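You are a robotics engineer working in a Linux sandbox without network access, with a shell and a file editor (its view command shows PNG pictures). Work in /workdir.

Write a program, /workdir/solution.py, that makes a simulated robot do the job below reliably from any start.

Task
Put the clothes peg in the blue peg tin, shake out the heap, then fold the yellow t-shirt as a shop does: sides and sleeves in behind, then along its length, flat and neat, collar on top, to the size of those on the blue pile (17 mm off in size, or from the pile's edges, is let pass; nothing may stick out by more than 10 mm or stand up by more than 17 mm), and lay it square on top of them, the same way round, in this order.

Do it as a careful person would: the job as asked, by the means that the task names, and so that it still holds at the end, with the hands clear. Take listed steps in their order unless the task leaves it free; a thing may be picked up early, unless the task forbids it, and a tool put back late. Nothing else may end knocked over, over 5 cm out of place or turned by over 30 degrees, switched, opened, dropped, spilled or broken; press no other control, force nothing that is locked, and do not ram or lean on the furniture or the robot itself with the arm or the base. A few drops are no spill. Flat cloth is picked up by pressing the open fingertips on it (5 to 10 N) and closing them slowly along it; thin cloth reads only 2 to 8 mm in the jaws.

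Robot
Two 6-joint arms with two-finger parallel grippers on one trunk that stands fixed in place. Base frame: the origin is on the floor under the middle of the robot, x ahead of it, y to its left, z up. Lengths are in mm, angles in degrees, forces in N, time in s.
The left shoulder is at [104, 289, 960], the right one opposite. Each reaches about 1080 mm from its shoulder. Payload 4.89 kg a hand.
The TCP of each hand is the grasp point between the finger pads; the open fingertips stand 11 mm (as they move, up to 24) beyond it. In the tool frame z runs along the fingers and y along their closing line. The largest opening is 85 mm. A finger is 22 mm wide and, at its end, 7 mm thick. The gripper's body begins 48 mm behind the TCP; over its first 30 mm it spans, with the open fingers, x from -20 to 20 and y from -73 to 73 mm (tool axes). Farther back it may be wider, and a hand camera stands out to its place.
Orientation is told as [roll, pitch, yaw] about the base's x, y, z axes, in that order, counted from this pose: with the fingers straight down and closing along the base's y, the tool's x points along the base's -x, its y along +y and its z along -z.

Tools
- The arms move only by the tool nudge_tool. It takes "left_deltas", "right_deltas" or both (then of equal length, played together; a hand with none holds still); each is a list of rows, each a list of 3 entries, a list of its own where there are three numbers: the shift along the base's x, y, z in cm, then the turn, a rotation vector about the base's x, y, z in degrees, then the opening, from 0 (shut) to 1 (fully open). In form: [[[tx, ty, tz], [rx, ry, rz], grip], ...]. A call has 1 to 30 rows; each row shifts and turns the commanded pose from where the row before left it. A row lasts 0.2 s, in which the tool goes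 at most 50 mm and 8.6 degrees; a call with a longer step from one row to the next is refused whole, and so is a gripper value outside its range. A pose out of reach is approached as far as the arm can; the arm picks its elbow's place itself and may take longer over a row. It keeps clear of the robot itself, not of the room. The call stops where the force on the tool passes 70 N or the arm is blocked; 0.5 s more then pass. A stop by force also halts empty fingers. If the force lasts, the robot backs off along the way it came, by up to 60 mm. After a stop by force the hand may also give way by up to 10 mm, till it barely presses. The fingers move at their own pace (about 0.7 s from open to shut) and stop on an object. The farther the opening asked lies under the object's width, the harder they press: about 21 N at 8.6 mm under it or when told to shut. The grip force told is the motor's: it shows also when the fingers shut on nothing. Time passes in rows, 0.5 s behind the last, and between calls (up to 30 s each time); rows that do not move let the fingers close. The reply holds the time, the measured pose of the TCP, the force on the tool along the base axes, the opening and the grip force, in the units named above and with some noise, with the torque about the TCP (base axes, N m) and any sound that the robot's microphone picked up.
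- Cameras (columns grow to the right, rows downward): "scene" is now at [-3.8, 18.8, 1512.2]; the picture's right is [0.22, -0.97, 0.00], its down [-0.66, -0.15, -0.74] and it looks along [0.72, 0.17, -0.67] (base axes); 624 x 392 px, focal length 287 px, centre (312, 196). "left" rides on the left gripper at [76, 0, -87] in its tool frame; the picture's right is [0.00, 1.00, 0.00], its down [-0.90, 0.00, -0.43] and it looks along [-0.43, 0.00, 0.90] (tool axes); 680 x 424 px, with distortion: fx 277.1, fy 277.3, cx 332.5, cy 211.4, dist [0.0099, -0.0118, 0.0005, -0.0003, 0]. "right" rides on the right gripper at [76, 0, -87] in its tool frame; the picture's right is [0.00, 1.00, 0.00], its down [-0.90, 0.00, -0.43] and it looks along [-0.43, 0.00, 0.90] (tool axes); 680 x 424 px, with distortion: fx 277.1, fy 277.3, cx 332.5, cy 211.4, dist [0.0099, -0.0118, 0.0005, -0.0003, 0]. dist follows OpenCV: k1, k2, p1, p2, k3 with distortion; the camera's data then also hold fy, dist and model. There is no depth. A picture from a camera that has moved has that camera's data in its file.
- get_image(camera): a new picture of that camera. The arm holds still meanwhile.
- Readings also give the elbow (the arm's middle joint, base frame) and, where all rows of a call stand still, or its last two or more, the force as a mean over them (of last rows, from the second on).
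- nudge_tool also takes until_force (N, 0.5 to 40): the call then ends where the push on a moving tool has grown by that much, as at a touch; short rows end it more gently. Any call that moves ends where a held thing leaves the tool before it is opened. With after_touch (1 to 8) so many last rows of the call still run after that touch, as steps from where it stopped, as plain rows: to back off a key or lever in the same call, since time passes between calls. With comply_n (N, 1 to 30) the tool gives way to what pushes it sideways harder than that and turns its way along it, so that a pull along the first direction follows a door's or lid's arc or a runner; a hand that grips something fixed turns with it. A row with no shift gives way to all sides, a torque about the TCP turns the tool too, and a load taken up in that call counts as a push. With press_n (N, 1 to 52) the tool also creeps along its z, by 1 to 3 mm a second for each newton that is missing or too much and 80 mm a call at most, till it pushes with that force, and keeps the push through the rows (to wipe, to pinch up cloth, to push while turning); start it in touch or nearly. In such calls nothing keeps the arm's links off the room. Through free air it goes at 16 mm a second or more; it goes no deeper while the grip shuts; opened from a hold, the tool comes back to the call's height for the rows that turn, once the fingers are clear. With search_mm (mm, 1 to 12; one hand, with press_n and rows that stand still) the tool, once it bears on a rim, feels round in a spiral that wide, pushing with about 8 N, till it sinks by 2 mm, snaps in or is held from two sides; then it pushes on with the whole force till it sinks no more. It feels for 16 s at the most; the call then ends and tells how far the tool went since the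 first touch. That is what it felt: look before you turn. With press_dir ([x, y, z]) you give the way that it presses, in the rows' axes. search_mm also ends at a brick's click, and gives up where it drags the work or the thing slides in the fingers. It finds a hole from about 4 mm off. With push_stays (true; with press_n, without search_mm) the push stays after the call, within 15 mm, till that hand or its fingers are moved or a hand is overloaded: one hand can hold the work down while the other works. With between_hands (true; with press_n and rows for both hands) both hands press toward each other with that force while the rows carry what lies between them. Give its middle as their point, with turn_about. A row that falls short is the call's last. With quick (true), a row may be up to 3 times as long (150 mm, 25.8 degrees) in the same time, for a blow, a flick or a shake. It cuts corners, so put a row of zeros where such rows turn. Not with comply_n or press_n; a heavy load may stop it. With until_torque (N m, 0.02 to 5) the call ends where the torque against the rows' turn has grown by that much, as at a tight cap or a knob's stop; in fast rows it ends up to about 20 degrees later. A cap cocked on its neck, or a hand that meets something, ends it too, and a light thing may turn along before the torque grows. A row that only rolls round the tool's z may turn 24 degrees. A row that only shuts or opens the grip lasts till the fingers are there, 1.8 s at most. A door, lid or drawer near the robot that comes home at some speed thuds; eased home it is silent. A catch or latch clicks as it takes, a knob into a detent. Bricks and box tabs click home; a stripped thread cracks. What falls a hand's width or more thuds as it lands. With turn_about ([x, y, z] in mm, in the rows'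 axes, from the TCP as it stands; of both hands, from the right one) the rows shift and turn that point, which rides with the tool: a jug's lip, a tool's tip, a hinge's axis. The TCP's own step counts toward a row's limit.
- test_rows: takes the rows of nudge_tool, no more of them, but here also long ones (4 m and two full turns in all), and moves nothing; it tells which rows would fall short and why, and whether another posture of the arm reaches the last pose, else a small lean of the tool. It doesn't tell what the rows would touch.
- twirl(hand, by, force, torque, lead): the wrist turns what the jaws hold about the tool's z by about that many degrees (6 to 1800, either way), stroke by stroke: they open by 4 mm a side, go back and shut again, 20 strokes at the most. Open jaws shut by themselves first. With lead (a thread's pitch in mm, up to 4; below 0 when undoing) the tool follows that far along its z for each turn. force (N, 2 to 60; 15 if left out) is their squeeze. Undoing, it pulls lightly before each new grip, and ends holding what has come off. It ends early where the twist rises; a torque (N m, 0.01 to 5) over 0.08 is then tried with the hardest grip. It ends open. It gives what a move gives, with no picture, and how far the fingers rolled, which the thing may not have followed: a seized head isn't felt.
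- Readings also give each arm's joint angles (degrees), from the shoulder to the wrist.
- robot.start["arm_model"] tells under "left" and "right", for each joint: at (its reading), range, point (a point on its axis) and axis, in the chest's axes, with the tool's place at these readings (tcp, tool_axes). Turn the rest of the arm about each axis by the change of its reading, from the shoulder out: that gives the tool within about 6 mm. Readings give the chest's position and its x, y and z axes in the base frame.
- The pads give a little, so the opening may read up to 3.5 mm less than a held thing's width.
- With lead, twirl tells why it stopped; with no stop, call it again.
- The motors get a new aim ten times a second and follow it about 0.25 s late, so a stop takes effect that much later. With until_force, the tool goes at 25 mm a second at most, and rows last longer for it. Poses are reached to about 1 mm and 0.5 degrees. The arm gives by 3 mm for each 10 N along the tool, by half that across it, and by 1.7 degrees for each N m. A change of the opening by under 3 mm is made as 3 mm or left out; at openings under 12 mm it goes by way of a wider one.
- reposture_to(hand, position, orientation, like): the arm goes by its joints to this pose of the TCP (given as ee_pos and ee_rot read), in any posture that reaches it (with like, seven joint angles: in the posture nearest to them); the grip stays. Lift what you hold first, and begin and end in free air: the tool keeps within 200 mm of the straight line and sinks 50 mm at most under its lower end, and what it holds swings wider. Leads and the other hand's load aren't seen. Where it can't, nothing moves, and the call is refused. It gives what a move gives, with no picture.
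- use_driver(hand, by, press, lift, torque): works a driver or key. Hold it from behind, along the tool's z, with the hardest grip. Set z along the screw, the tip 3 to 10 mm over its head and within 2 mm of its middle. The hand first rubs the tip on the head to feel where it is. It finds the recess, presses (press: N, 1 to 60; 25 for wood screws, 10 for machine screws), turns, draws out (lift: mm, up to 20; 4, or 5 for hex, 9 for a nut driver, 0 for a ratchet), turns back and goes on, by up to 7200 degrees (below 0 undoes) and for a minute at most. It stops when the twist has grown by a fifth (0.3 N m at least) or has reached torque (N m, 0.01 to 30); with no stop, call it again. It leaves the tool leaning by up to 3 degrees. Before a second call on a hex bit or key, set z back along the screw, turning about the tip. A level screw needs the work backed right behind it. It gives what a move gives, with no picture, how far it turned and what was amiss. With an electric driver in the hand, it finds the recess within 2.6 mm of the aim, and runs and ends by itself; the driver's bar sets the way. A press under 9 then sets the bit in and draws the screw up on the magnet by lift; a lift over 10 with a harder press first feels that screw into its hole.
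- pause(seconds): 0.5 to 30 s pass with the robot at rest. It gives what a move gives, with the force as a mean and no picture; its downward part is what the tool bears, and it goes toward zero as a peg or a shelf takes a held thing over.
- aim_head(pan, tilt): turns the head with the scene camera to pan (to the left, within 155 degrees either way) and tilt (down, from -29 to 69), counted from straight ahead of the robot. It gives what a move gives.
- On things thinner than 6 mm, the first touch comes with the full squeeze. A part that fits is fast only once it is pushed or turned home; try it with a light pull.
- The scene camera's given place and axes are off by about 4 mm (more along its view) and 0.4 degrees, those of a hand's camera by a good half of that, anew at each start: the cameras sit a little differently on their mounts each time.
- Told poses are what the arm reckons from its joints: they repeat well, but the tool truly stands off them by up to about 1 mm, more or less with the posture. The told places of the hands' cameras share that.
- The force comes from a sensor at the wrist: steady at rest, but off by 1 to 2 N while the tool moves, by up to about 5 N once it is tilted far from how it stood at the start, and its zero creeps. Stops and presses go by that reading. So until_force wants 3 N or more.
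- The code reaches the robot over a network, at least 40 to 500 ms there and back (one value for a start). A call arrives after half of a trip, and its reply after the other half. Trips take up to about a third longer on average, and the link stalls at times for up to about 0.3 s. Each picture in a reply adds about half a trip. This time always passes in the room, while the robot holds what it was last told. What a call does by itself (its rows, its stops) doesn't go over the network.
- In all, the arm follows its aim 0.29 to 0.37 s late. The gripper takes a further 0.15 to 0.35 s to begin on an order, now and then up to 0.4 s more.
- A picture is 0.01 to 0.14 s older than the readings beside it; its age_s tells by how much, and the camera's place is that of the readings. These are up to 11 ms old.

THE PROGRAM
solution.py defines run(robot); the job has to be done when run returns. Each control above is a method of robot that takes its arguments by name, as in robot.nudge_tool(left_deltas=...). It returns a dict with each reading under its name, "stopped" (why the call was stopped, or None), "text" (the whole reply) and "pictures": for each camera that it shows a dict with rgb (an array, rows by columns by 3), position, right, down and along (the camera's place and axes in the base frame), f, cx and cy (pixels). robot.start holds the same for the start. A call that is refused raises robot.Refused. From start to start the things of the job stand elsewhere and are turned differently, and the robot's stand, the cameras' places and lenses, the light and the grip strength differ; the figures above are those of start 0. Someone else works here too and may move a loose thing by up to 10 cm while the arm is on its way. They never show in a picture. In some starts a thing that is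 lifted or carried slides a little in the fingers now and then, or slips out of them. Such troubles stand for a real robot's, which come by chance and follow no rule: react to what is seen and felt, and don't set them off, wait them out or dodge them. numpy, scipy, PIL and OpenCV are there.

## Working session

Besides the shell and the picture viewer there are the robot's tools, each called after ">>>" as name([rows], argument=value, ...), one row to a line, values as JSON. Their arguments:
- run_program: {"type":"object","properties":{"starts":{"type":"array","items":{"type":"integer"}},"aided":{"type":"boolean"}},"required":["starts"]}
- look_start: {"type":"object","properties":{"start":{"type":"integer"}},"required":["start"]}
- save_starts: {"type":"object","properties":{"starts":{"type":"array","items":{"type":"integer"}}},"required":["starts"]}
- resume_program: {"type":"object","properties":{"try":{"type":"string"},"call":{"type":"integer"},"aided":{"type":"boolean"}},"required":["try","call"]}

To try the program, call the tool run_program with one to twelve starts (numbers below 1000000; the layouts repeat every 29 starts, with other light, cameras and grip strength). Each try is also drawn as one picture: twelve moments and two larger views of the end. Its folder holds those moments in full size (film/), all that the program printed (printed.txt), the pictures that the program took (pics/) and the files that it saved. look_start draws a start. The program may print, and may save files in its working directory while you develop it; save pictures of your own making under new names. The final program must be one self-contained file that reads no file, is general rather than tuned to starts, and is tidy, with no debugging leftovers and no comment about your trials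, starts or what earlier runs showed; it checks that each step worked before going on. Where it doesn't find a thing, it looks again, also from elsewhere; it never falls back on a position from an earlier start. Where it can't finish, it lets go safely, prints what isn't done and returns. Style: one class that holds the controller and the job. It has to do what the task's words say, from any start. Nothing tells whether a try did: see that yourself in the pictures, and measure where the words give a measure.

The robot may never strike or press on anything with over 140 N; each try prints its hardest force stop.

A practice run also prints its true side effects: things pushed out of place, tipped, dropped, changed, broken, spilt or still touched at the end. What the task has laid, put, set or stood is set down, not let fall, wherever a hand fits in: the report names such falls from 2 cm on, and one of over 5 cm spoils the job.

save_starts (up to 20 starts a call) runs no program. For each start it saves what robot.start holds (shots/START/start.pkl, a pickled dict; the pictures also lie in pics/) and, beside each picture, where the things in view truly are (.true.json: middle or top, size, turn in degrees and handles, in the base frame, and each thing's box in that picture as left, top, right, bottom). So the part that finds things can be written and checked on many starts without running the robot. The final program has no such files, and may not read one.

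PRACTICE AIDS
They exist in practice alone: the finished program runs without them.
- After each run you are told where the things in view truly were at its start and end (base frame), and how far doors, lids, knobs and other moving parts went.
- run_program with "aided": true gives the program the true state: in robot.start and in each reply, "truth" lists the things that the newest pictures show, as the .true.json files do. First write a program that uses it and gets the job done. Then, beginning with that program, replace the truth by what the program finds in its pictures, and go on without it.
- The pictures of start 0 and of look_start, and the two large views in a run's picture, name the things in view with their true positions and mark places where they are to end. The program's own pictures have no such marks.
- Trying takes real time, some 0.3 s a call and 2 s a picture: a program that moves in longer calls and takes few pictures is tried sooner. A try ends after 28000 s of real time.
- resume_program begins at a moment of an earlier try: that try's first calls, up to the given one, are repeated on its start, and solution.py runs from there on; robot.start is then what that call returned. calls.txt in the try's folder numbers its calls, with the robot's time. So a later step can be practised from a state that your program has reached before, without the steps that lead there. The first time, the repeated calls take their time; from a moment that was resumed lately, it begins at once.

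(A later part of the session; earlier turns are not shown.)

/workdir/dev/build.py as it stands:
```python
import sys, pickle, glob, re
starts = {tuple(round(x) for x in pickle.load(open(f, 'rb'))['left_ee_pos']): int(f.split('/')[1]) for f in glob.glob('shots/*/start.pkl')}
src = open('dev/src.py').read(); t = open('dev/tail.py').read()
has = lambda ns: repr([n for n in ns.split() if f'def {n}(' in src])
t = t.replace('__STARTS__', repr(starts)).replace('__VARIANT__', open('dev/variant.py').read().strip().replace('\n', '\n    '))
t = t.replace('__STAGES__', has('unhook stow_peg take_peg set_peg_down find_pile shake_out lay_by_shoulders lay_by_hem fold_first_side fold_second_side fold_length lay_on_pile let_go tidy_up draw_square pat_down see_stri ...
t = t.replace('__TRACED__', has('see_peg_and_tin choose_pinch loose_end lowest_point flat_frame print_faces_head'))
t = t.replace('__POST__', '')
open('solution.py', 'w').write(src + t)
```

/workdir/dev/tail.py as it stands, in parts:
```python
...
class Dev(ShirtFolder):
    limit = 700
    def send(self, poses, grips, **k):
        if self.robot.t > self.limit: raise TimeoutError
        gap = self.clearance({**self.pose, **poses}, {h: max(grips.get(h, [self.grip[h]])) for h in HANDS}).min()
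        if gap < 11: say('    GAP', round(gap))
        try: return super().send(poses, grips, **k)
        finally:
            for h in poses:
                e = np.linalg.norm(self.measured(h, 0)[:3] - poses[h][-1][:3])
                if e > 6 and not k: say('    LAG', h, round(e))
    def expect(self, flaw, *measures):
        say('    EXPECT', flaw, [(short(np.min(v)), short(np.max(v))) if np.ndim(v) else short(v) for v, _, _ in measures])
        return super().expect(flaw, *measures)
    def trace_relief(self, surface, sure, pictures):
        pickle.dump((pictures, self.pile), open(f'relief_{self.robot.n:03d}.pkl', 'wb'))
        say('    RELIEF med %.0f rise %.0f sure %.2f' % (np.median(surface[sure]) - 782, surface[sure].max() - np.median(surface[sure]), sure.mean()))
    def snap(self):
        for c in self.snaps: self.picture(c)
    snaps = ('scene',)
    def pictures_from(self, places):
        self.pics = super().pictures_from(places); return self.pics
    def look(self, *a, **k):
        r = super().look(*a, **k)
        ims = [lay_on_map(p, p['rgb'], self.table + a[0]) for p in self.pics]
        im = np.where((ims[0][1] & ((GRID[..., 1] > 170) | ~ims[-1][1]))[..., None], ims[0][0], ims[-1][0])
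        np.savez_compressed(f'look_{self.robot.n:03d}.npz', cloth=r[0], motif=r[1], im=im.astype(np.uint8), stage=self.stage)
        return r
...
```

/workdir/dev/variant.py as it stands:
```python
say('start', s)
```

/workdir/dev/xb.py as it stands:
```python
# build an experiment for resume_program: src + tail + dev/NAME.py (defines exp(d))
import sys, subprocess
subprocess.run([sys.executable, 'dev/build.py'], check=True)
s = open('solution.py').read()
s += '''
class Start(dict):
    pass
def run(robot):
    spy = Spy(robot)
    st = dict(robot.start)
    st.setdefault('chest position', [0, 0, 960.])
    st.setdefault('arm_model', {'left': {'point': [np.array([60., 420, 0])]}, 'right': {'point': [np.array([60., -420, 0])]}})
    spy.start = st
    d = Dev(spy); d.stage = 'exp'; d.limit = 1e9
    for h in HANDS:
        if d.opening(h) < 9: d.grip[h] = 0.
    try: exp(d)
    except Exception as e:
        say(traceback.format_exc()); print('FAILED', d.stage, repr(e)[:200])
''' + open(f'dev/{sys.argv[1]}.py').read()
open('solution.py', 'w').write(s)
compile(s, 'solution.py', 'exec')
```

```bash
cd /workdir && sed -n 420,800p dev/src.py
```

```text
                bends = {hand: (poses[hand][-1] - wishes[hand])[4:] for hand in ways}
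                wishes = {hand: starts[hand] + share * (goals[hand] - starts[hand]) for hand in ways}
                row = wishes
                if any(self.balls(hand, row[hand], 0.)[2] < REACH_MARGIN for hand in ways) or self.clearance({**self.pose, **row}, grip) < ARM_GAP:
                    row = self.eased(wishes, bends, grip)
                if row is None:
                    raise RuntimeError('a place is out of reach')
                parts = max(int(max(np.linalg.norm(shift) / 49.5, np.linalg.norm(turn) / 8.4)) + 1
                            for shift, turn in (self.steps([poses[hand][-1], row[hand]]) for hand in ways))
                for hand in ways:
                    poses[hand] += list(np.linspace(poses[hand][-1], row[hand], parts + 1)[1:])
                    grips[hand] += [grip[hand]] * parts
        return {hand: np.array(poses[hand]) for hand in ways}, grips

    @staticmethod
    def steps(poses):
        """The shifts of the TCP and the turns between successive poses."""
        poses = np.array(poses)
        axes = tool_axes(poses)
        turns = Rotation.from_matrix(axes[1:] @ axes[:-1].transpose(0, 2, 1)).as_rotvec(degrees=True)
        return np.diff(poses[:, :3] - TIP * axes[:, :, 2], axis=0), turns

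    def send(self, poses, grips, **options):
        """Play planned rows. Gives False where a touch that was asked for ended them."""
        total = len(next(iter(poses.values()))) - 1
        for first in range(0, total, 30):
            last = min(first + 30, total)
            rows = {}
            for hand in poses:
                shifts, turns = self.steps(poses[hand][first:last + 1])
                rows[hand + '_deltas'] = [[(shift / 10).tolist(), turn.tolist(), float(grip)]
                                          for shift, turn, grip in zip(shifts, turns, grips[hand][first + 1:])]
            self.reading = self.robot.nudge_tool(**rows, **options)
            cut = bool(self.reading['stopped']) or 'out of reach' in self.reading['text']
            for hand in poses:
                self.pose[hand] = poses[hand][last].copy()
                found = self.measured(hand, self.pose[hand][3])
                if cut or np.linalg.norm(found[:3] - self.pose[hand][:3]) > 12:
                    self.pose[hand] = found
                elif 'press_n' in options:
                    self.pose[hand][:3] = found[:3] - 0.3 * options['press_n'] * UP
                if not cut:
                    self.grip[hand] = grips[hand][last]
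                if self.grip[hand] > 0:
                    self.holding.discard(hand)
            if any(self.opening(hand) < 0.8 for hand in self.holding):
                raise RuntimeError('something slipped out of the fingers')
            if cut and ('until_force' in options or 'quick' in options):
                return False
            if cut:
                raise RuntimeError('a move was cut short: %s' % (self.reading['stopped'] or 'out of reach'))
        return True

    def move(self, ways, step=48., **options):
        return self.send(*self.plan(ways, step), **options)

    def flick(self, hands, shifts):
        """Quick rows of shifts: across the line between the hands, outward along it, and up."""
        path = np.cumsum([(0, 0, 0)] + shifts, 0)
        angle = self.held_line()[1]
        poses = {hand: self.pose[hand] + np.c_[path[:, :2] @ [heading(angle - 90), SIDE[hand] * heading(angle)], path[:, 2], 0 * path]
                 for hand in hands}
        self.send(poses, {hand: [self.grip[hand]] * len(path) for hand in hands}, quick=True)

    def travel(self, goals, before=(), after=()):
        """Take empty hands to their goals, one after the other where they would meet on the way."""
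        options = [{hand: [goal] for hand, goal in goals.items()}]
        if len(goals) == 2:
            options += [{first: [goals[first], {}], OTHER[first]: [{}, goals[OTHER[first]]]} for first in HANDS]
        for option in options:
            try:
                rows = self.plan({hand: [*before, *ways, *after] for hand, ways in option.items()}, 48.)
            except RuntimeError:
                continue
            return self.send(*rows)
        raise RuntimeError('the hands find no way to their places')

    # ------------------------------------------------------------------ looking

    def picture(self, camera):
        return self.robot.get_image(camera=camera)['pictures'][camera]

    def hover(self, places):
        """Raise the hands, open, over places (x, y, height above the table)."""
        goals = {hand: dict(at=(x, y, self.table + height), yaw=0., lean=(-6., 0.), grip=1.)
                 for hand, (x, y, height) in places.items()}
        low = min(self.pose[hand][2] for hand in places) < self.table + 90
        self.travel(goals, before=[dict(by=25 * UP), dict(by=48 * UP)] if low else [])

    def pictures_from(self, places):
        self.hover(places)
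        return [self.picture(hand) for hand in places]

    def look(self, height, **places):
        """Maps of the shirt and of its print at a height above the table, from the hands' cameras."""
        for places in (places, dict(left=(830, 380, 340), right=(760, -250, 370))):
            cloth, motif, views = 0., 0., 0
            for hand, picture in zip(places, self.pictures_from(places)):
                masks = shirt_masks(picture)
                if masks[0][-45:, 130:-130].sum() > 300:      # the part of the picture that shows the palm
                    self.unhook(hand)
                    raise RuntimeError('the shirt had caught on a hand')
                maps, seen = lay_on_map(picture, np.dstack(masks), self.table + height)
                cloth, motif, views = cloth + seen * maps[..., 0], motif + seen * maps[..., 1], views + seen
            cloth = largest(cloth > 0.55 * np.maximum(views, 1))
            if area_of(cloth) > 8000:
                return cloth, cloth & (motif > 0.5 * views)
        raise RuntimeError('the shirt is not in view')

    def find_edge(self):
        """See where the table's near edge runs."""
        for place in ((660, -60, 370), (620, -150, 330)):
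            picture = self.pictures_from({'right': place})[0]
            colours, seen = lay_on_map(picture, picture['rgb'], self.table)
            band = np.abs(GRID[0, :, 1] - place[1]) < 300
            profile, seen = np.median(colours[:90, band], 1), seen[:90, band].all(1)
            change = np.abs(profile[2:] - profile[:-2]).sum(1) * seen[:-2]
            change[change < change.max() / 2] = 0
            rows = np.flatnonzero((change > 0) & (np.abs(np.arange(len(change)) - change.argmax()) < 3))
            if change.max() > 30:
                self.edge = float(np.average(GRID[rows + 1, 0, 0], weights=change[rows]))
                return
        raise RuntimeError('the edge of the table is not in view')

    def tints(self, picture, height):
        """Maps of what is much bluer than the table, and of what is browner."""
        colours, seen = lay_on_map(picture, cv2.GaussianBlur(picture['rgb'], (0, 0), 0.6), height)
        on_table = seen & (np.abs(GRID[..., 1]) < 600) & (GRID[..., 0] > 620)
        red, green, blue = np.moveaxis((colours + 2) / (np.median(colours[on_table], 0) + 2), -1, 0)
        return seen & (blue > 1.45 * red), seen & (red > 1.17 * green) & (red > 1.3 * blue)

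    @staticmethod
    def boxes(mask, widths, lengths):
        """The parts of a map whose rectangles have a width and a length in these ranges."""
        labels, _ = ndimage.label(mask)
        parts = (labels == label for label in np.flatnonzero(np.bincount(labels.ravel()) > 60) if label)
        found = ((part, box_of(part)) for part in parts)
        return [(part, box) for part, box in found if widths[0] < box[1] < widths[1] and lengths[0] < box[2] < lengths[1]]

    # ------------------------------------------------------------------ the peg

    def see_peg_and_tin(self, picture):
        """The rectangles of the peg and of the tin, each None where the picture does not show it."""
        tins = self.boxes(self.tints(picture, self.table + 26)[0], (75, 120), (105, 150))
        tin = max(tins, key=lambda entry: entry[0].sum())[1] if tins else None
        brown = ndimage.binary_closing(self.tints(picture, self.table + 8)[1] & (GRID[..., 1] < 640), iterations=2)
        pegs = [box for _, box in self.boxes(brown, (9, 30), (56, 90))]
        peg = min(pegs, key=lambda box: abs(box[1] - 17) + abs(box[2] - 73)) if pegs else None
        return peg, tin

    def find_peg_and_tin(self):
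        for place in ((860, 470, 260), (800, 400, 370), (700, 480, 300), (800, 250, 300)):
            peg, tin = self.see_peg_and_tin(self.pictures_from({'left': place})[0])
            if peg is not None and tin is not None:
                return peg, tin
        raise RuntimeError('the peg or its tin is not in view')

    def stow_peg(self):
        """Set the peg down in the tin, until a look shows it there."""
        for _ in range(6):
            peg, tin = self.find_peg_and_tin()
            offset = np.abs(to_shirt(np.array([*tin[0], tin[3]]), peg[0]))
            if offset[0] < tin[1] / 2 - 8 and offset[1] < tin[2] / 2 - 8:
                return
            try:
                if self.take_peg(peg):
                    self.set_peg_down(tin)
            except RuntimeError:
                self.let_go()
        raise RuntimeError('the peg did not get into the tin')

    def take_peg(self, peg):
        for _ in range(3):
            yaw = wrap(2 * peg[3]) / 2
            self.move({'left': [dict(at=(*peg[0], self.table + 70), yaw=yaw, lean=0, grip=1.)]})
            before, peg = peg, self.see_peg_and_tin(self.picture('left'))[0]
            if peg is None:
                return False
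            if np.linalg.norm(peg[0] - before[0]) < 12:
                break
        yaw += wrap(2 * (peg[3] - yaw)) / 2
        self.move({'left': [dict(at=(*peg[0], self.table + 45), yaw=yaw, grip=0.34), dict(by=-28 * UP)]})
        if self.move({'left': [dict(by=-30 * UP)]}, step=4., until_force=4.) or self.pose['left'][2] > self.table + 5:
            return False
        self.move({'left': [dict(by=4.5 * UP), dict(grip=0.)]})
        if not 8 < self.opening('left') < 24:
            self.move({'left': [dict(grip=0.34)]})
            return False
        self.holding.add('left')
        return True

    def set_peg_down(self, tin):
        yaw = self.pose['left'][3]
        self.move({'left': [dict(by=70 * UP), dict(at=(*tin[0], self.table + 110), yaw=yaw + wrap(2 * (tin[3] - yaw)) / 2)]})
        self.move({'left': [dict(at=(*tin[0], self.table + 45))]})
        self.move({'left': [dict(by=-48 * UP)]}, step=4., until_force=4.)
        self.move({'left': [dict(by=2 * UP), dict(grip=0.34)]})

    # ------------------------------------------------------------------ the pile

    def over_pile(self):
        return self.pile[0] - 75, self.pile[1], 310

    def find_pile(self):
        """See the frame of the pile, at its middle."""
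        for place in ([] if self.pile is None else [self.over_pile()]) + [(740, -290, 350), (700, -200, 370), (700, -420, 370)]:
            blue = self.tints(self.pictures_from({'right': place})[0], self.table + 36)[0]
            found = self.boxes(ndimage.binary_opening(blue, iterations=2), (160, 230), (200, 280))
            if found:
                part, (middle, _, _, angle) = found[0]
                ends = [edge_along(part, middle, side * heading(angle), 160) for side in (1, -1)]
                angle = wrap(angle + 180 * (ends[1] < ends[0]))
                self.pile = np.array([*(middle + 7.5 * heading(angle)), angle])
                return
        raise RuntimeError('the blue pile is not in view')

    # ------------------------------------------------------------------ pinching and carrying cloth

    def pinch_poses(self, hand, place, across, spin, strictness, lean):
        """Poses that put both fingertips on a place, with their costs; they should close along `across`."""
        swivel, tilt = (grid.ravel() for grid in np.meshgrid(np.arange(-180., 180., 15.), np.arange(-48., 49., 4.)))
        azimuth = angle_of(-self.homeward(hand, place))
        yaw = azimuth + wrap(across - 90 + swivel - azimuth)
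        ahead = heading(yaw).T
        edge = -9 * np.clip(tilt / 6, -1, 1)
        poses = np.c_[place[:2] + (edge * np.cos(np.radians(tilt)))[:, None] * ahead,
                      place[2] + 9 * np.abs(np.sin(np.radians(tilt))), yaw, tilt[:, None] * ahead]
        centres, radii, spare = self.balls(hand, poses, self.PINCH_GRIP)
        good = ((centres[:, 4:, 2] - radii[4:]).min(1) > place[2] + 18) & (spare > REACH_MARGIN + 3)
        good &= (np.abs(yaw - azimuth) < 150) & (np.abs(yaw + spin - azimuth) < 135)
        costs = (strictness * np.abs(wrap(2 * swivel)) / 2 + 0.6 * np.linalg.norm(poses[:, 4:] - lean, axis=1)
                 + 0.04 * np.abs(yaw - self.pose[hand][3]) + 0.04 * np.abs(yaw + spin - azimuth))
        order = [index for index in np.argsort(costs) if good[index]][:45]
        return poses[order], costs[order]

    def choose_pinch(self, places, across, spin=0., strictness=1., grip=PINCH_GRIP, lean=(0., 0.)):
        """The best poses for one hand or both at these places, or None."""
        found = {hand: self.pinch_poses(hand, np.asarray(places[hand], float), across, spin, strictness, lean) for hand in places}
        if any(len(found[hand][1]) == 0 or places[hand][0] < self.edge + 16 for hand in places):
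            return None
        if len(found) == 1:
            return {hand: poses[0] for hand, (poses, _) in found.items()}
        left, right = (index.ravel() for index in np.indices([len(found[hand][1]) for hand in HANDS]))
        pairs = {'left': found['left'][0][left], 'right': found['right'][0][right]}
        gaps = self.clearance(pairs, dict.fromkeys(HANDS, grip))
        costs = found['left'][1][left] + found['right'][1][right] + np.maximum(30 - gaps, 0) + 1e4 * (gaps < 16)
        best = np.argmin(costs)
        return {hand: pairs[hand][best] for hand in HANDS} if costs[best] < 1e4 else None

    def pinch(self, poses, grip=PINCH_GRIP, wanted=0.8):
        """Press the open fingertips on the cloth and close them along it; once more where they hold less than wanted."""
        if poses is None:
            raise RuntimeError('the cloth is out of reach')
        self.travel({hand: dict(at=pose[:3] + 55 * UP, yaw=pose[3], lean=pose[4:], grip=grip) for hand, pose in poses.items()},
                    after=[dict(by=-40 * UP), dict(by=-10 * UP), dict(by=(2.6 - 16 * grip) * UP)])
        self.move({hand: [{}, {}, dict(grip=0.)] for hand in poses}, press_n=7., press_dir=[0., 0., -1.])
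        shallow = [hand for hand in poses if self.opening(hand) < wanted]
        if shallow:
            self.move({hand: [dict(by=5 * UP), dict(grip=grip), {}, {}, dict(at=poses[hand][:3] + UP)] for hand in shallow})
            self.move({hand: [{}, {}, dict(grip=0.)] for hand in shallow}, press_n=9., press_dir=[0., 0., -1.])
        if any(self.opening(hand) < 0.8 for hand in poses):
            raise RuntimeError('the fingers caught no cloth')
        self.holding |= set(poses)

    def held_line(self):
        """The middle between the hands, the direction from the right to the left one and their distance."""
        left, right = (self.pose[hand][:3] for hand in HANDS)
        return (left + right) / 2, 90 + wrap(angle_of(left - right) - 90), float(np.linalg.norm(left - right))

    def carry_ways(self, stations, splay):
        """Waypoints that take what both hands hold through stations of middle, direction, distance and lean."""
        middle, start, distance = self.held_line()
        state = np.array([*middle, start, distance])
        ways = {hand: [] for hand in HANDS}
        for middle, angle, distance, lean in stations:
            goal = np.array([*middle, angle, distance])
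            for state in np.linspace(state, goal, 2 + int(abs(goal[3] - state[3]) / 16.1))[1:]:
                for hand in HANDS:
                    place = state[:3] + np.append(SIDE[hand] * state[4] / 2 * heading(state[3]), 0)
                    leaning = lean * self.homeward(hand, place) if np.isscalar(lean) else lean
                    ways[hand].append(dict(at=place, yaw=self.pose[hand][3] + state[3] - start, lean=leaning + splay * SIDE[hand] * heading(state[3])))
        return ways

    def carry(self, stations, step=48., then=(), splay=0.):
        self.move({hand: [*way, *then] for hand, way in self.carry_ways(stations, splay).items()}, step)

    def lay_down(self, end, way, angle, distance, length, drag):
        """Lay the hanging cloth on the table, drawing it along `way` until the hands are at `end`."""
        run = length + drag
        profile = ((run, length + 25), (run, length + 5), (run - 35, length - 20), (0.45 * run, 0.5 * length), (25, 42), (0, 20))
        self.carry([((*(end - back * heading(way)), self.table + up), angle, distance, 10.) for back, up in profile], 36., [dict(grip=0.45)])

    def grasp_for(self, places, across, angle, strictness):
        """Pinches at two places from which the hands can turn on until their line is at an angle; None if there are none."""
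        start = 90 + wrap(angle_of(places['left'] - places['right']) - 90)
        return self.choose_pinch({hand: self.on_floor(places[hand], 1) for hand in HANDS}, across, angle - start, strictness)

    def hang(self, length):
        """Lift the shirt by both hands' pinches until it hangs, and shake it; gives the hands' distance."""
        middle, start, distance = self.held_line()
        self.carry([(middle + 60 * UP, start, distance - 10, 15.),
                    ((790, 140, self.table + length + 45), np.clip(start, 55, 110), distance - 22, length / 10)])
        distance = self.pull_taut(4) - 6
        self.flick(HANDS, [(0, -3, 0), (0, -30, 90), (0, 0, 0), (0, 30, -120), (0, 0, 30), (0, 0, 0), (0, 0, 0)])
        return distance

    def print_faces_head(self):
        """Whether the head sees the print on the shirt that hangs from both hands."""
        picture = self.picture('scene')
        middle, angle, _ = self.held_line()
        corners = [middle + (*(out * heading(angle)), -down) for out in (-90, 90) for down in (20, 330)]
        columns, rows = (np.round(index).astype(int) for index in project(picture, corners))
        return shirt_masks(picture)[1][rows.min():rows.max(), columns.min():columns.max()].sum() > 15

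    def lay_out(self, places, across, length, strictness, swap):
        """Shake the shirt by two places at one end, and lay it along the table's edge, face up.

        The left hand takes the left or farther place. Swapping the hands turns the shirt end for end.
        """
        places = sorted(places, key=lambda place: -place @ (0.6, 1))
        poses = swap and self.grasp_for(dict(zip(HANDS, places[::-1])), across, 0., strictness)
        self.pinch(poses or self.grasp_for(dict(zip(HANDS, places)), across, 0., strictness))
        distance = self.hang(length)
        side = -1 if self.print_faces_head() else 1
        self.lay_down(np.array([795., 180 + side * (length - 195)]), 90. * side, 0., distance, length, 20.)

    def pull_taut(self, steps):
        """Part the hands until the cloth between them pulls; gives their distance."""
        way = np.append(heading(self.held_line()[1]), 0)
        slack = (self.force('right') - self.force('left')) @ way / 2
        for _ in range(steps):
            self.move({hand: [dict(by=6 * SIDE[hand] * way)] for hand in HANDS})
            if (self.force('right') - self.force('left')) @ way / 2 - slack > 1.2:
                break
        return self.held_line()[2]

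    def let_go(self):
        """Lower whatever the hands still hold onto the middle of the table, and open them."""
        self.holding.clear()
        for attempt in range(3):
            holders = [hand for hand in HANDS if self.grip[hand] == 0 and self.opening(hand) >= 0.8
                       and (self.pose[hand][2] > self.table + 50 or self.pose[hand][0] < self.edge)]
            try:
                if len(holders) == 2 and attempt == 0:
                    self.lay_down(np.array([660., 160.]), 180., 90., min(self.held_line()[2], 440.) - 10, 280., 0.)
                elif holders:
                    self.lay_down_alone(max(holders, key=lambda hand: self.pose[hand][2]))
                break
            except RuntimeError:
                continue
        self.move({hand: [dict(grip=max(self.grip[hand], 0.5))] for hand in HANDS})

    def lay_down_alone(self, hand):
        other = OTHER[hand]
        self.move({other: [dict(grip=max(self.grip[other], 0.5))]})
        self.hover({other: (620, 130 + 330 * SIDE[other], 330)})
        self.move({hand: [dict(by=max(self.table + 300 - self.pose[hand][2], 0) * UP),
                          dict(at=(880, 130, max(self.pose[hand][2], self.table + 400)), yaw=0., lean=40),
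                          dict(at=(700, 130, self.table + 30), lean=15)]})

    def unhook(self, hand):
        """Lay down the shirt that has caught on this open hand, hold it there with the other one, and draw the hand out."""
        self.lay_down_alone(hand)
        self.snap()
        self.move({hand: [dict(by=(-20, 60 * SIDE[hand], 60))]})
        self.pinch(self.choose_pinch({OTHER[hand]: self.on_floor(np.array([820., 130.]), 2)}, 90., strictness=0.2))
        self.snap()
        for grip in (0.6, 0.3, 1.):
            self.move({hand: [dict(grip=grip), dict(by=(-25, 45 * SIDE[hand], 110))]}, step=25.)
            self.snap()

    # ------------------------------------------------------------------ shaking out

    def loose_end(self, cloth):
        """The place on the end that sticks out farthest from the heap, and the way that it points."""
        depth = -signed_distance(cloth)
        core = depth > min(45., 0.7 * depth.max())
        beyond = signed_distance(core) * cloth * (GRID[..., 0] > self.edge + 28)
        end = GRID[np.unravel_index(np.argmax(beyond), beyond.shape)]
        place = within_corner(cloth, end)
        return place, angle_of(end - place)
```

```bash
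cd /workdir && sed -n 800,1209p dev/src.py
```

```text
        return place, angle_of(end - place)

    def sideways(self, hand, lean=80.):
        """The hand pointing ahead and inward, nearly level, with its fingers side by side."""
        yaw = -45. * SIDE[hand]
        return dict(yaw=yaw, lean=-lean * heading(yaw))

    def waiting(self, hand):
        return dict(at=self.HANG + (-203, 213 * SIDE[hand], -424), grip=1., **self.sideways(hand))

    def lowest_point(self, hand):
        """The lowest end of the hanging shirt, from its outlines in the head's and this hand's pictures."""
        ranges = [np.arange(low, high, 6.) for low, high in zip(self.HANG[:2] - 150, self.HANG[:2] + (190, 150))]
        voxels = np.stack(np.meshgrid(*ranges, np.arange(self.table + 60, self.HANG[2] - 120, 6.)), -1).reshape(-1, 3)
        for picture in (self.picture('scene'), self.picture(hand)):
            mask = shirt_masks(picture)[0]
            column, row = (np.round(index).astype(int) for index in project(picture, voxels))
            inside = (column >= 0) & (column < mask.shape[1]) & (row >= 0) & (row < mask.shape[0])
            voxels = voxels[inside][mask[row[inside], column[inside]]]
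        if len(voxels) < 30:
            raise RuntimeError('the shirt does not hang from the hand')
        levels = voxels[:, 2] + 0.25 * np.linalg.norm(voxels[:, :2] - self.HANG[:2], axis=1)      # outlines also cross far off the cloth
        low = voxels[levels < np.sort(levels)[2] + 8]
        seed = low[np.argmin(np.linalg.norm(low - np.median(low, 0), axis=1))]
        near = voxels[np.linalg.norm(voxels[:, :2] - seed[:2], axis=1) < 35]
        bottom = np.sort(near[:, 2])[:3].max()
        return np.array([*near[near[:, 2] < bottom + 26, :2].mean(0), max(bottom, self.table + 160)])

    def bite_lowest(self, hand):
        """Take the lowest end of the shirt that the other hand holds up; tells whether it is held."""
        ahead = tool_axes(self.pose[hand])[0, :, 2]
        self.move({hand: [dict(at=self.lowest_point(hand) + 10 * UP - 95 * ahead)]})
        bite = self.lowest_point(hand) + 18 * UP + 23 * ahead
        self.move({hand: [dict(at=bite - 70 * ahead), dict(at=bite), dict(grip=0.)]}, step=35.)
        if self.opening(hand) < 0.8:
            self.move({hand: [dict(by=-90 * ahead, grip=1.), self.waiting(hand)]})
            return False
        self.holding.add(hand)
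        return True

    def shake_out(self, cloth):
        """Lift the heap by an end, take the end that hangs lowest, shake the shirt between them and lay it down."""
        place, across = self.loose_end(cloth)
        holder = 'left' if place[1] > 60 else 'right'
        self.move({OTHER[holder]: [self.waiting(OTHER[holder])]})
        self.pinch(self.choose_pinch({holder: self.on_floor(place, 2)}, across, strictness=0.2))
        self.move({holder: [dict(by=130 * UP), dict(at=self.HANG, **self.sideways(holder))]})
        for turn in range(5):
            taker = OTHER[holder]
            self.flick([holder], [(0, 0, 90), (0, 0, -90)] * 2 + [(0, 0, 0)] * 3)
            if not self.bite_lowest(taker):
                continue
            if self.held_line()[2] > 385 - 15 * turn:
                break
            self.move({holder: [dict(grip=1.)]})
            rest = self.waiting(holder)
            self.move({holder: [dict(at=(*rest['at'][:2], self.HANG[2])), rest], taker: [dict(by=150 * UP), dict(at=self.HANG)]})
            holder = taker
        else:
            raise RuntimeError('no two far ends of the shirt were caught')
        middle, _, distance = self.held_line()
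        centre_y = max(115., self.pile[1] + 395)
        ways = {hand: [] for hand in HANDS}
        for share in (1 / 3, 2 / 3, 1.):
            centre = middle + share * ((850, centre_y, self.table + 345) - middle)
            arm = distance / 2 * np.array([0, *heading(90 * (1 - share) * SIDE[holder])])
            for hand in HANDS:
                ways[hand].append(dict(at=centre + SIDE[hand] * arm, **self.sideways(hand, 80 - 35 * share)))
        self.move(ways)
        distance = self.pull_taut(6) - 20
        self.flick(HANDS, [(0, -10, 0)] + [(70, 0, 0), (-70, 0, 0), (-70, 0, 0), (70, 0, 0)] * 2 + [(0, 0, 0)] * 3
                   + [(0, -50, 100), (0, 0, 0), (0, 50, -140), (0, -50, 140), (0, 0, 0), (0, 50, -140), (0, 0, 40), (0, 0, 0)])
        self.lay_down(np.array([650., centre_y]), 180., 90., distance, 300., 10.)

    def lay_by_shoulders(self, cloth, frame, face_up):
        """Lay the shirt out from a hold at its shoulders, which frees the hem."""
        insides = to_table(frame, [(125, 72), (-125, 72)])
        places = [inside + (max(edge_along(cloth, inside, heading(frame[2]), 50), 20) - 22) * heading(frame[2]) for inside in insides]
        self.lay_out(places, frame[2], 360., 0.3, not face_up and abs(wrap(frame[2] + 90)) < 30)

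    def lay_by_hem(self, cloth, corners, face_up):
        """Lay the shirt out from a hold at its hem, which frees the collar."""
        along = angle_of(corners[1] - corners[0])
        self.lay_out([within_corner(cloth, corner) for corner in corners], along + 90, 390., 0.15, face_up and abs(along) < 30)

    def flat_frame(self, cloth, motif, corners):
        """The frame of the shirt if it lies spread along the table's edge, face up; else None."""
        if corners is None or area_of(motif) < 1100:
            return None
        middle = GRID[largest(motif)].mean(0)
        angle = angle_of(middle - corners.mean(0))
        guess = np.array([*to_table(np.array([*middle, angle]), -PRINT), angle])
        frame, score = refine_frame(signed_distance(cloth), guess, SHOULDER_WEIGHTS)
        hem = np.abs(to_shirt(frame, corners))
        flat = score > 0.62 and (np.abs(hem - HEM) < (30, 24)).all() and (np.abs(to_shirt(frame, middle) - PRINT) < 16).all()
        return frame if flat and abs(wrap(frame[2] + 90)) < 25 else None

    def spread(self):
        """Get the shirt to lie flat and face up along the table's edge; gives its frame and its hem's corners."""
        self.robot.aim_head(pan=5, tilt=28)
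        tried = self.tried
        for _ in range(40):
            if self.reading['time_s'] > GIVE_UP_TIME:
                break
            try:
                places = dict(left=(695, 310, 370), right=(660, 30, 370)) if tried else dict(left=(830, 250, 300), right=(790, -130, 300))
                cloth, motif = self.look(4., **places)
                on_pile = np.mean(self.floor(GRID[cloth], 20.) > self.table) > 0.5
                if on_pile:
                    cloth, motif = self.look(PILE_HEIGHT + 12, right=self.over_pile())
                face_up = area_of(motif) > 900
                corners, misfit = find_hem(cloth)
                frame = self.flat_frame(cloth, motif, corners)
                if frame is not None and misfit < 6.5:
                    return frame, corners
                frame, score = find_frame(cloth, COLLAR_WEIGHTS)
                choices = ['hem'] * (misfit < 6.5) + ['shoulders'] * (score > 0.595) + ['hem'] * (misfit < 13)
                if on_pile or not tried or tried[-1] == 'fold':
                    choices = []
                end_for_end = face_up and misfit < 6.5 and abs(angle_of(corners[1] - corners[0])) < 30
                again = end_for_end or len(set(choices)) == 1
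                step = next((step for step in choices if tried[-2:] != [step] * 2 and (again or tried[-1] != step)), 'ends')
                tried.append(step)
                if step == 'hem':
                    self.lay_by_hem(cloth, corners, face_up)
                elif step == 'shoulders':
                    self.lay_by_shoulders(cloth, frame, face_up)
                else:
                    self.shake_out(cloth)
            except RuntimeError:
                self.let_go()
        raise RuntimeError('the shirt did not come to lie flat')

    # ------------------------------------------------------------------ checking the folds

    def expect(self, flaw, *measures):
        """Measures come with their least and greatest values. A flaw starts the folding over, or is noted when time is short."""
        if any(not low <= value <= high for values, low, high in measures for value in np.atleast_1d(values)):
            if self.reading['time_s'] < FUSSY_TIME:
                raise RuntimeError(flaw)
            self.flaws.append(flaw)

    def see_strip(self, sides):
        """The map of the face-down shirt, and its frame from its hem and from those of its sides that are folded."""
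        cloth, motif = self.look(6., left=(780, 220, 330), right=(680, 0, 330))
        frame = np.array([self.edge - OVERHANG, GRID[cloth][:, 1].min() + 100, 180.])
        stations = np.arange(90., 381., 15.)
        frame = centred(frame, stations, np.mean([side_edge(cloth, frame, side, stations) - side * FOLD for side in sides], 0))
        hem = end_edge(cloth, frame, 1, range(-70, 71, 20))
        frame = np.array([*to_table(frame, (0, np.median(hem) - HEM[1])), frame[2]])
        if area_of(motif) > 300 or abs(wrap(frame[2] - 180)) > 15 or not 30 < self.edge - frame[0] < 90:
            raise RuntimeError('the shirt does not lie face down across the table')
        self.expect('a side is not folded straight', (np.ptp(hem), 0, 20),
                    *((side * side_edge(cloth, frame, side, np.arange(75., 406., 15.)) - FOLD, -16, 13) for side in sides))
        return cloth, frame

    def see_one_side_folded(self):
        cloth, frame = self.see_strip([1])
        self.expect('the open side does not lie flat', (-side_edge(cloth, frame, -1, np.arange(260., 406., 15.)), 127, 180),
                    (-to_shirt(frame, GRID[cloth])[:, 0].min(), 205, 285))
        return cloth, frame

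    def see_both_sides_folded(self):
        return self.see_strip([1, -1])

    def see_packet(self, angle, height, **places):
        """The map of the folded shirt whose collar points about this way, its frame level with its collar, and its length."""
        cloth, motif = self.look(height, **places)
        frame = np.array([*(GRID[cloth].mean(0) + 115 * heading(angle)), angle])
        stations = np.arange(55., 196., 14.)
        for _ in range(2):
            frame = centred(frame, stations, np.mean([side_edge(cloth, frame, side, stations) for side in (1, -1)], 0))
        uv = to_shirt(frame, GRID[cloth])
        top = np.percentile(uv[:, 1], 0.05) - 7      # the collar's tips lie lower than the map, and show short
        bottom = end_edge(cloth, frame, 1, range(-70, 71, 20))
        width = np.median(side_edge(cloth, frame, 1, stations) - side_edge(cloth, frame, -1, stations))
        length = np.median(bottom) - top
        if area_of(motif) < 700 or not 150 < width < 230 or not 185 < length < 270:
            raise RuntimeError('the shirt is not folded with its front on top')
        self.expect('the folded shirt is off in size', (width - WIDTH, -16, 15), (length - LENGTH, -15, 16))
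        self.expect('the folded shirt is not neat', (np.abs(uv[:, 0]).max() - width / 2, -11, 11), (uv[:, 1].max() - np.median(bottom), -11, 11),
                    (to_shirt(frame, GRID[motif].mean(0))[0] - PRINT[0], -25, 25))
        return cloth, np.array([*to_table(frame, (0, top)), frame[2]]), length

    def see_packet_and_pile(self):
        self.hover({'left': (720, 190, 250)})
        self.find_pile()
        return self.see_packet(0., 14., left=(720, 190, 250), right=(700, -50, 250))

    # ------------------------------------------------------------------ folding

    def snap(self):
        pass

    def fold_first_side(self, frame, corners):
        """Lift the shirt by its near fold line and lay it face down, collar to the robot, so that this side falls on its back."""
        self.tried.append('fold')
        far, near = corners
        along = unit(far - near)
        places = {'left': near + (HEM[0] - FOLD - 13) * along + 20 * heading(frame[2]), 'right': to_table(frame, (-FOLD - 13, 50))}
        self.pinch(self.grasp_for(places, angle_of(along), 0., 1.), 0.52, 2.9)
        distance = self.hang(335.)
        end = np.array([self.edge + 41 - OVERHANG + distance / 2, -45.])
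        profile = ((360, 355), (360, 337), (312, 304), (155, 165), (22, 34), (0, 14))
        self.carry([((*(end + (0, back)), self.table + up), 0., distance, 0.) for back, up in profile], 32.)
        self.move({hand: [dict(grip=0.25), dict(by=(0, -10, 20)), dict(by=(0, -10, 30))] for hand in HANDS})

    def fold_second_side(self, cloth, frame):
        """Take the cuff and the hem's corner of the side that still lies open, and turn it onto the back."""
        uv = to_shirt(frame, GRID[cloth]) * (-1, 1)
        tip = uv[np.argmax(uv @ (1, -0.1))]
        corner = uv[np.argmax(uv @ (1, 1) * (uv[:, 1] > 330))]
        held = {'left': corner + (-14, -15), 'right': tip + (-26, 20)}
        self.pinch(self.choose_pinch({hand: self.on_floor(to_table(frame, held[hand] * (-1, 1)), 1) for hand in HANDS}, frame[2] + 90, strictness=0.5))
        ways = {hand: [] for hand in HANDS}
        for hand, angles, least in (('left', (10, 30, 70, 115, 155, 180), 15.), ('right', (25, 55, 90, 125, 155, 180), 24.)):
            line = FOLD + 4
            radius, v = held[hand] - (line, 0)
            for out, rise in map(heading, angles):
                place = to_table(frame, (-line - (radius - 16 * (out <= 0)) * out, v))
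                ways[hand].append(dict(at=(*place, self.table + max(0.8 * radius * rise, least))))
        ways['right'][0]['lean'] = (-26., -14.)      # to pass under the left forearm
        self.move(ways, step=24.)
        self.move({hand: [dict(grip=0.25), dict(by=(0, -12, 4)), dict(by=(0, -14, 8)), dict(by=(0, -10, 30))] for hand in HANDS})

    def fold_length(self, cloth, frame):
        """Grip the shoulders where they overhang the table, draw the strip nearer, and turn the collar over onto the hem."""
        ahead, angle = -heading(frame[2]), wrap(frame[2] - 90)
        depth = (self.edge - 8 - 75 * abs(ahead[1]) - frame[0]) / ahead[0]
        sides = [side_edge(cloth, frame, side, [depth + 28, depth + 43]).mean() for side in (1, -1)]
        middle, distance = to_table(frame, (np.mean(sides), depth)), sides[0] - sides[1] - 36

        def ways(*path):
            return {hand: [dict(at=(*(middle + SIDE[hand] * distance / 2 * heading(angle) + out * ahead), self.table + up), grip=grip,
                                yaw=angle - 90 - 90 * SIDE[hand], lean=-72 * ahead) for out, up, grip in path] for hand in HANDS}

        self.travel({hand: way[0] for hand, way in ways((-55, 115, 1.)).items()}, after=[dict(by=-132 * UP)])
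        self.move(ways((10, -17, 1.), (25, -7, 1.), (25, 46, 1.)), step=16.)
        self.snap()
        self.move(ways((19, 39, 0.75), (12, 30, 0.5), (7, 21, 0.25), *[(4, 13, 0.)] * 4))      # the lower finger stays where it is
        if any(self.opening(hand) < 0.8 for hand in HANDS):
            self.move(ways(*[(4, 13, 1.)] * 5, (-55, -17, 1.)), step=16.)
            raise RuntimeError('the fingers caught no cloth')
        self.holding |= set(HANDS)
        self.snap()
        radius = LENGTH - 5 - depth
        fold = min(330 - radius, radius - 4)
        nearest = fold - radius - 21
        path = [(nearest / 2, 36, 58), (nearest, 60, 40), (fold - 0.62 * radius, 0.72 * radius, 38), (fold, 0.9 * radius, 25),
                (fold + 0.5 * radius, 0.68 * radius, 10), (fold + radius - 28, 60, -5), (fold + radius, 26, -10)]
        self.carry([((*(middle + out * ahead), self.table + up), angle, distance, -lean * ahead) for out, up, lean in path], 26.)
        self.move({hand: [dict(grip=0.3), dict(by=(*(20 * ahead), 10)), dict(by=(*(45 * ahead), 8)), dict(by=30 * UP)] for hand in HANDS}, step=16.)

    # ------------------------------------------------------------------ onto the pile

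    def lift_packet(self, cloth, frame, length):
        """Sweep all layers of both sides, below the shoulders, into the fingers, and lift the packet until it hangs."""
        grip, back = 0.5, -heading(frame[2])
        outward = {hand: SIDE[hand] * heading(frame[2] + 90) for hand in HANDS}
        rims = {hand: to_table(frame, (side_edge(cloth, frame, SIDE[hand], [self.HOLD])[0], self.HOLD)) for hand in HANDS}
        self.travel({hand: dict(at=(*(rims[hand] - 9 * outward[hand]), self.table + 65), yaw=frame[2],
                                lean=self.SPLAY * outward[hand], grip=grip) for hand in HANDS}, after=[dict(by=-45 * UP), dict(by=-15 * UP)])
        sweeps = {hand: [dict(by=(*(-6.3 * outward[hand]), 0), grip=share * grip) for share in (0.7, 0.4, 0.)] for hand in HANDS}
        self.move({hand: [{}, {}, *sweeps[hand], {}, {}] for hand in HANDS}, press_n=7., press_dir=[0., 0., -1.])
        if any(self.opening(hand) < 0.8 for hand in HANDS):
            raise RuntimeError('the fingers caught no cloth')
        self.holding |= set(HANDS)
        self.snap()
        middle, angle, distance = self.held_line()
        hanging = length - self.HOLD
        self.carry([(middle + (*(out * back), up), angle, distance, lean * back)
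                    for out, up, lean in ((8, 30, 10), (0.7 * hanging, hanging, 20), (hanging, hanging + 70, 25))], 24., splay=self.SPLAY)

    def lay_packet(self, goal, top, length):
        """Lay the hanging packet with its middle at a goal.

        Where the left arm does not reach that far, the packet is laid short and the right hand draws it home.
        """
        ahead, angle, distance, hanging = heading(goal[2]), goal[2] + 90, self.held_line()[2], length - self.HOLD
        profile = ((hanging + 6, hanging + 25, 30), (hanging + 6, hanging + 2, 30), (0.5 * hanging, 0.55 * hanging, 35),
                   (12, 52, 36), (-2, 30, 34), (0, 17, 28))
        for short in np.arange(0., 141., 10.)[:, None] * heading(goal[2] - 55):
            end = goal[:2] + (length / 2 - self.HOLD) * ahead - short
            stations = [((*(end - out * ahead), top + up), angle, distance, -lean * ahead) for out, up, lean in profile]
            try:
                poses, grips = self.plan(self.carry_ways(stations, self.SPLAY), 22.)
            except RuntimeError:
                continue
            if np.linalg.norm(poses['left'][:, 4:], axis=1).max() < 58:
                break
        else:
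            raise RuntimeError('the pile is out of reach')
        self.send(poses, grips)
        self.snap()
        outward = {hand: np.append(SIDE[hand] * heading(angle), 0) for hand in HANDS}
        away = {hand: [dict(grip=0.3), dict(by=14 * outward[hand] + 4 * UP), dict(by=14 * outward[hand] + 12 * UP), dict(by=40 * UP)] for hand in HANDS}
        if short.any():
            self.move({'left': away.pop('left')}, step=14.)
            self.move({'right': [dict(by=(*short, 0))]}, step=8.)
            self.snap()
        self.move(away, step=14.)

    def lay_on_pile(self, cloth, frame, length):
        self.lift_packet(cloth, frame, length)
        self.lay_packet(self.pile, self.table + PILE_HEIGHT, length)

    def draw_square(self, cloth, frame, length, goal):
        """Draw the packet toward its goal, by the place on its rim that brings it nearest."""
        holds = [((side_edge(cloth, frame, side, [v])[0] - 12 * side, v), 90 * side) for side in (1, -1) for v in (70, 115, 160, length - 22)]
        holds += [((u, length - 14), 180) for u in (-45, 0, 45)]
        hold, outward = min(holds, key=lambda entry: left_by_drag(frame, goal, length, entry[0]))
        self.pinch(self.choose_pinch({'right': self.on_floor(to_table(frame, hold), 3)}, frame[2] + outward), 0.45)
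        pull = to_table(goal, hold) - to_table(frame, hold) - 5 * heading(frame[2] + outward)      # the pinch itself draws outward
        self.move({'right': [dict(by=8 * UP), dict(by=(*pull, 0), yaw=self.pose['right'][3] + wrap(goal[2] - frame[2]))]}, step=8.)
        self.move({'right': [dict(grip=0.4), dict(by=15 * UP), dict(by=40 * UP)]})

    def see_top(self):
        """Places on the packet, in the pile's frame, and how far they rise above the level of its top."""
        patch = np.stack(np.meshgrid(np.arange(-115., 116., 1.25), np.arange(-130., 131., 1.25), indexing='ij'), -1)
        for back, height in ((35, 230), (50, 170)):
            pictures = [self.pictures_from({'right': (self.pile[0] - back, self.pile[1] + shift, PILE_HEIGHT + height)})[0] for shift in (-55, 55)]
            surface, sure = relief(pictures, to_table(self.pile, patch), self.table + PILE_HEIGHT + np.arange(-14., 70., 1.5))
            self.trace_relief(surface, sure, pictures)
            if sure.mean() > 0.2:
                return patch[sure], surface[sure] - np.median(surface[sure])
        self.flaws.append('the top of the folded shirt could not be made out')
        return np.zeros((1, 2)), np.zeros(1)

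    def pat_down(self, places, rises):
        """Press the shut fingertips on the highest places."""
        pats = []
        while rises.max() > 5 and len(pats) < 6:
            peak = places[np.argmax(rises)]
            spot = np.clip(peak, (-78, -90), (78, 90))      # not so near its rim that the pile tips
            rises = rises * (np.linalg.norm(places - spot, axis=1) > 32) * (np.linalg.norm(places - peak, axis=1) > 20)
            pats.append(dict(at=(*to_table(self.pile, spot), self.table + PILE_HEIGHT + 55), yaw=self.pile[2], lean=0, grip=0.))
        self.move({'right': pats[:1]})
        self.move({'right': [way for pat in pats for way in (pat, {}, dict(by=-48 * UP), {}, {}, pat)]}, step=25.)

    def tidy_up(self):
        """Square the packet on the pile and pat it flat, until a look shows both."""
        self.hover({'left': (695, 310, 370)})
        for tries_left in range(7, -1, -1):
            cloth, frame, length = self.see_packet(self.pile[2], PILE_HEIGHT + 12, right=self.over_pile())
            goal = np.array([*to_table(self.pile, (0, -length / 2)), self.pile[2]])
            corners = [(u, v) for u in (-WIDTH / 2, WIDTH / 2) for v in (0, length)]
            miss = np.abs(to_shirt(goal, to_table(frame, corners)) - corners).max()
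            if miss > 9 + 2 * (tries_left < 6) and tries_left > 1:
                self.draw_square(cloth, frame, length, goal)
                continue
            places, rises = self.see_top()
            if rises.max() < 14.5 - tries_left / 2 or not tries_left:
                break
            self.pat_down(places, rises)
        self.expect('the shirt does not lie square on the pile', (miss, 0, 13))
        self.expect('the folded shirt stands up somewhere', (rises.max(), 0, 16))

    def trace_relief(self, *a):
        pass

    # ------------------------------------------------------------------ the job

    def attempt(self, see, act):
        """Act on what a look shows; after a miss or a slip, let go and look again."""
        for tries_left in (2, 1, 0):
            seen = see()
            try:
                return act(*seen)
            except RuntimeError:
                if not tries_left:
                    raise
                self.let_go()

    def fold_onto_pile(self):
        """Shake out and fold the shirt, from the start again while a step leaves it untidy."""
        for rounds_left in range(7, -1, -1):
            self.flaws = []
            try:
                self.attempt(self.spread, self.fold_first_side)
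                self.attempt(self.see_one_side_folded, self.fold_second_side)
                self.attempt(self.see_both_sides_folded, self.fold_length)
                self.attempt(self.see_packet_and_pile, self.lay_on_pile)
                return self.tidy_up()
            except RuntimeError:
                if not rounds_left or self.reading['time_s'] > GIVE_UP_TIME:
                    raise
                self.let_go()

    def run(self):
        undone = ['the peg in its tin', 'the shirt shaken out, folded and laid on the pile']
        try:
            self.stow_peg()
            undone.pop(0)
            self.find_pile()
            self.find_edge()
            self.fold_onto_pile()
            undone.pop(0)
        except (RuntimeError, self.robot.Refused) as trouble:
            print('Stopped: %s. Not done: %s.' % (trouble, '; '.join(undone)))
        try:
            self.let_go()
            self.hover({'left': (620, 330, 330), 'right': (620, -200, 330)})
        except (RuntimeError, self.robot.Refused) as trouble:
            print('The hands are not drawn back: %s.' % trouble)
        if not undone:
            print('Not done well: %s.' % '; '.join(sorted(set(self.flaws))) if self.flaws else 'Done.')


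def run(robot):
    ShirtFolder(robot).run()
```

```bash
cd /workdir && python dev/dry.py shake_out,fold_length,unhook,fold_first_side 2>&1 | tail -5 | cut -c1-300; wc -c solution.py; cat dev/dry.py | head -40 | cut -c1-220
```

```text
94 segments
186073 solution.py
# python dev/dry.py stage1,stage2 : test_rows over the mock's recorded paths (run on any start)
import pickle, sys, subprocess
segs = pickle.load(open('/tmp/m/segs.pkl', 'rb')); seen = set(); keep = []
for s in segs:
    if s[0] in sys.argv[1].split(',') and repr(s) not in seen and len(s[1]['left']) > 3: seen.add(repr(s)); keep.append(s)
print(len(keep), 'segments')
open('dev/xdry.py', 'w').write('SEGS = ' + repr(keep) + '''
def exp(d):
    R = d.robot._r; bad = 0
    d.travel({'left': dict(at=(700, 300, 950), yaw=0., lean=(0., 0.), grip=.3), 'right': dict(at=(700, -150, 950), yaw=0., lean=(0., 0.), grip=.3)})
    for stage, P, G in SEGS:
        for a in range(0, len(P['left']), 27):
            rows = {}
            for h in HANDS:
                seg = np.array(P[h][a:a + 28])
                sh, tu = d.steps(np.vstack([d.pose[h], (d.pose[h] + seg[0]) / 2, seg]))
                rows[h + '_deltas'] = [[(s / 10).tolist(), t.tolist(), float(G[h])] for s, t in zip(sh, tu)]
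            try: t = R.test_rows(**rows)['text']
            except R.Refused as e: t = 'refused ' + str(e)
            if 'every row' not in t:
                bad += 1; m = re.search(r'\\(row (\\d+)', t); i = min(len(P['left']) - 1, a + max(0, int(m[1]) - 2)) if m else 0
                print(stage, t[:170].replace('\\n', ' '), P['left'][i], P['right'][i])
    print('bad', bad)
''')
subprocess.run([sys.executable, 'dev/xb.py', 'xdry'])
```

>>> run_program(starts=[3], aided=true)

```text
start 3: the program ran to its end; ended at 36 s after 99 calls; force stops 0; side effects: none; picture: runs/034_start3/film.png
truly, at the start (base frame, mm): clothes peg middle [861.0, 412.0, 745.0], turned -111.0 degrees; peg tin top [920.0, 540.0, 744.0], turned -90.0 degrees; yellow t-shirt middle [813.0, 54.0, 772.0], its own corners (two of the hem, then the upper outer ends) [[734.0, 50.0, 741.0], [806.0, 59.0, 741.0], [862.0, -44.0, 741.0], [758.0, 131.0, 741.0]], the middle of its top edge [897.0, 32.0, 745.0], 20% lying open
truly, at the end (base frame, mm): clothes peg middle [861.0, 412.0, 745.0], turned -111.0 degrees; peg tin top [920.0, 540.0, 744.0], turned -90.0 degrees; yellow t-shirt middle [813.0, 54.0, 772.0], its own corners (two of the hem, then the upper outer ends) [[734.0, 50.0, 741.0], [806.0, 59.0, 741.0], [862.0, -44.0, 741.0], [758.0, 131.0, 741.0]], the middle of its top edge [897.0, 32.0, 745.0], 20% lying open; folded blue t-shirt middle [806.0, -370.0, 771.0], turned -68.0 degrees; folded blue t-shirt middle [814.0, -362.0, 750.0], turned -70.0 degrees; blue peg tin middle [920.0, 540.0, 755.0], turned -90.0 degrees
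bad 0
```

```bash
cd /workdir && sed -i 's/limit = 700/limit = 460/' dev/tail.py && python dev/build.py && python -c "import ast;ast.parse(open('solution.py').read())" && cp dev/src.py dev/src_v8.py
```

```text
(no output)
```

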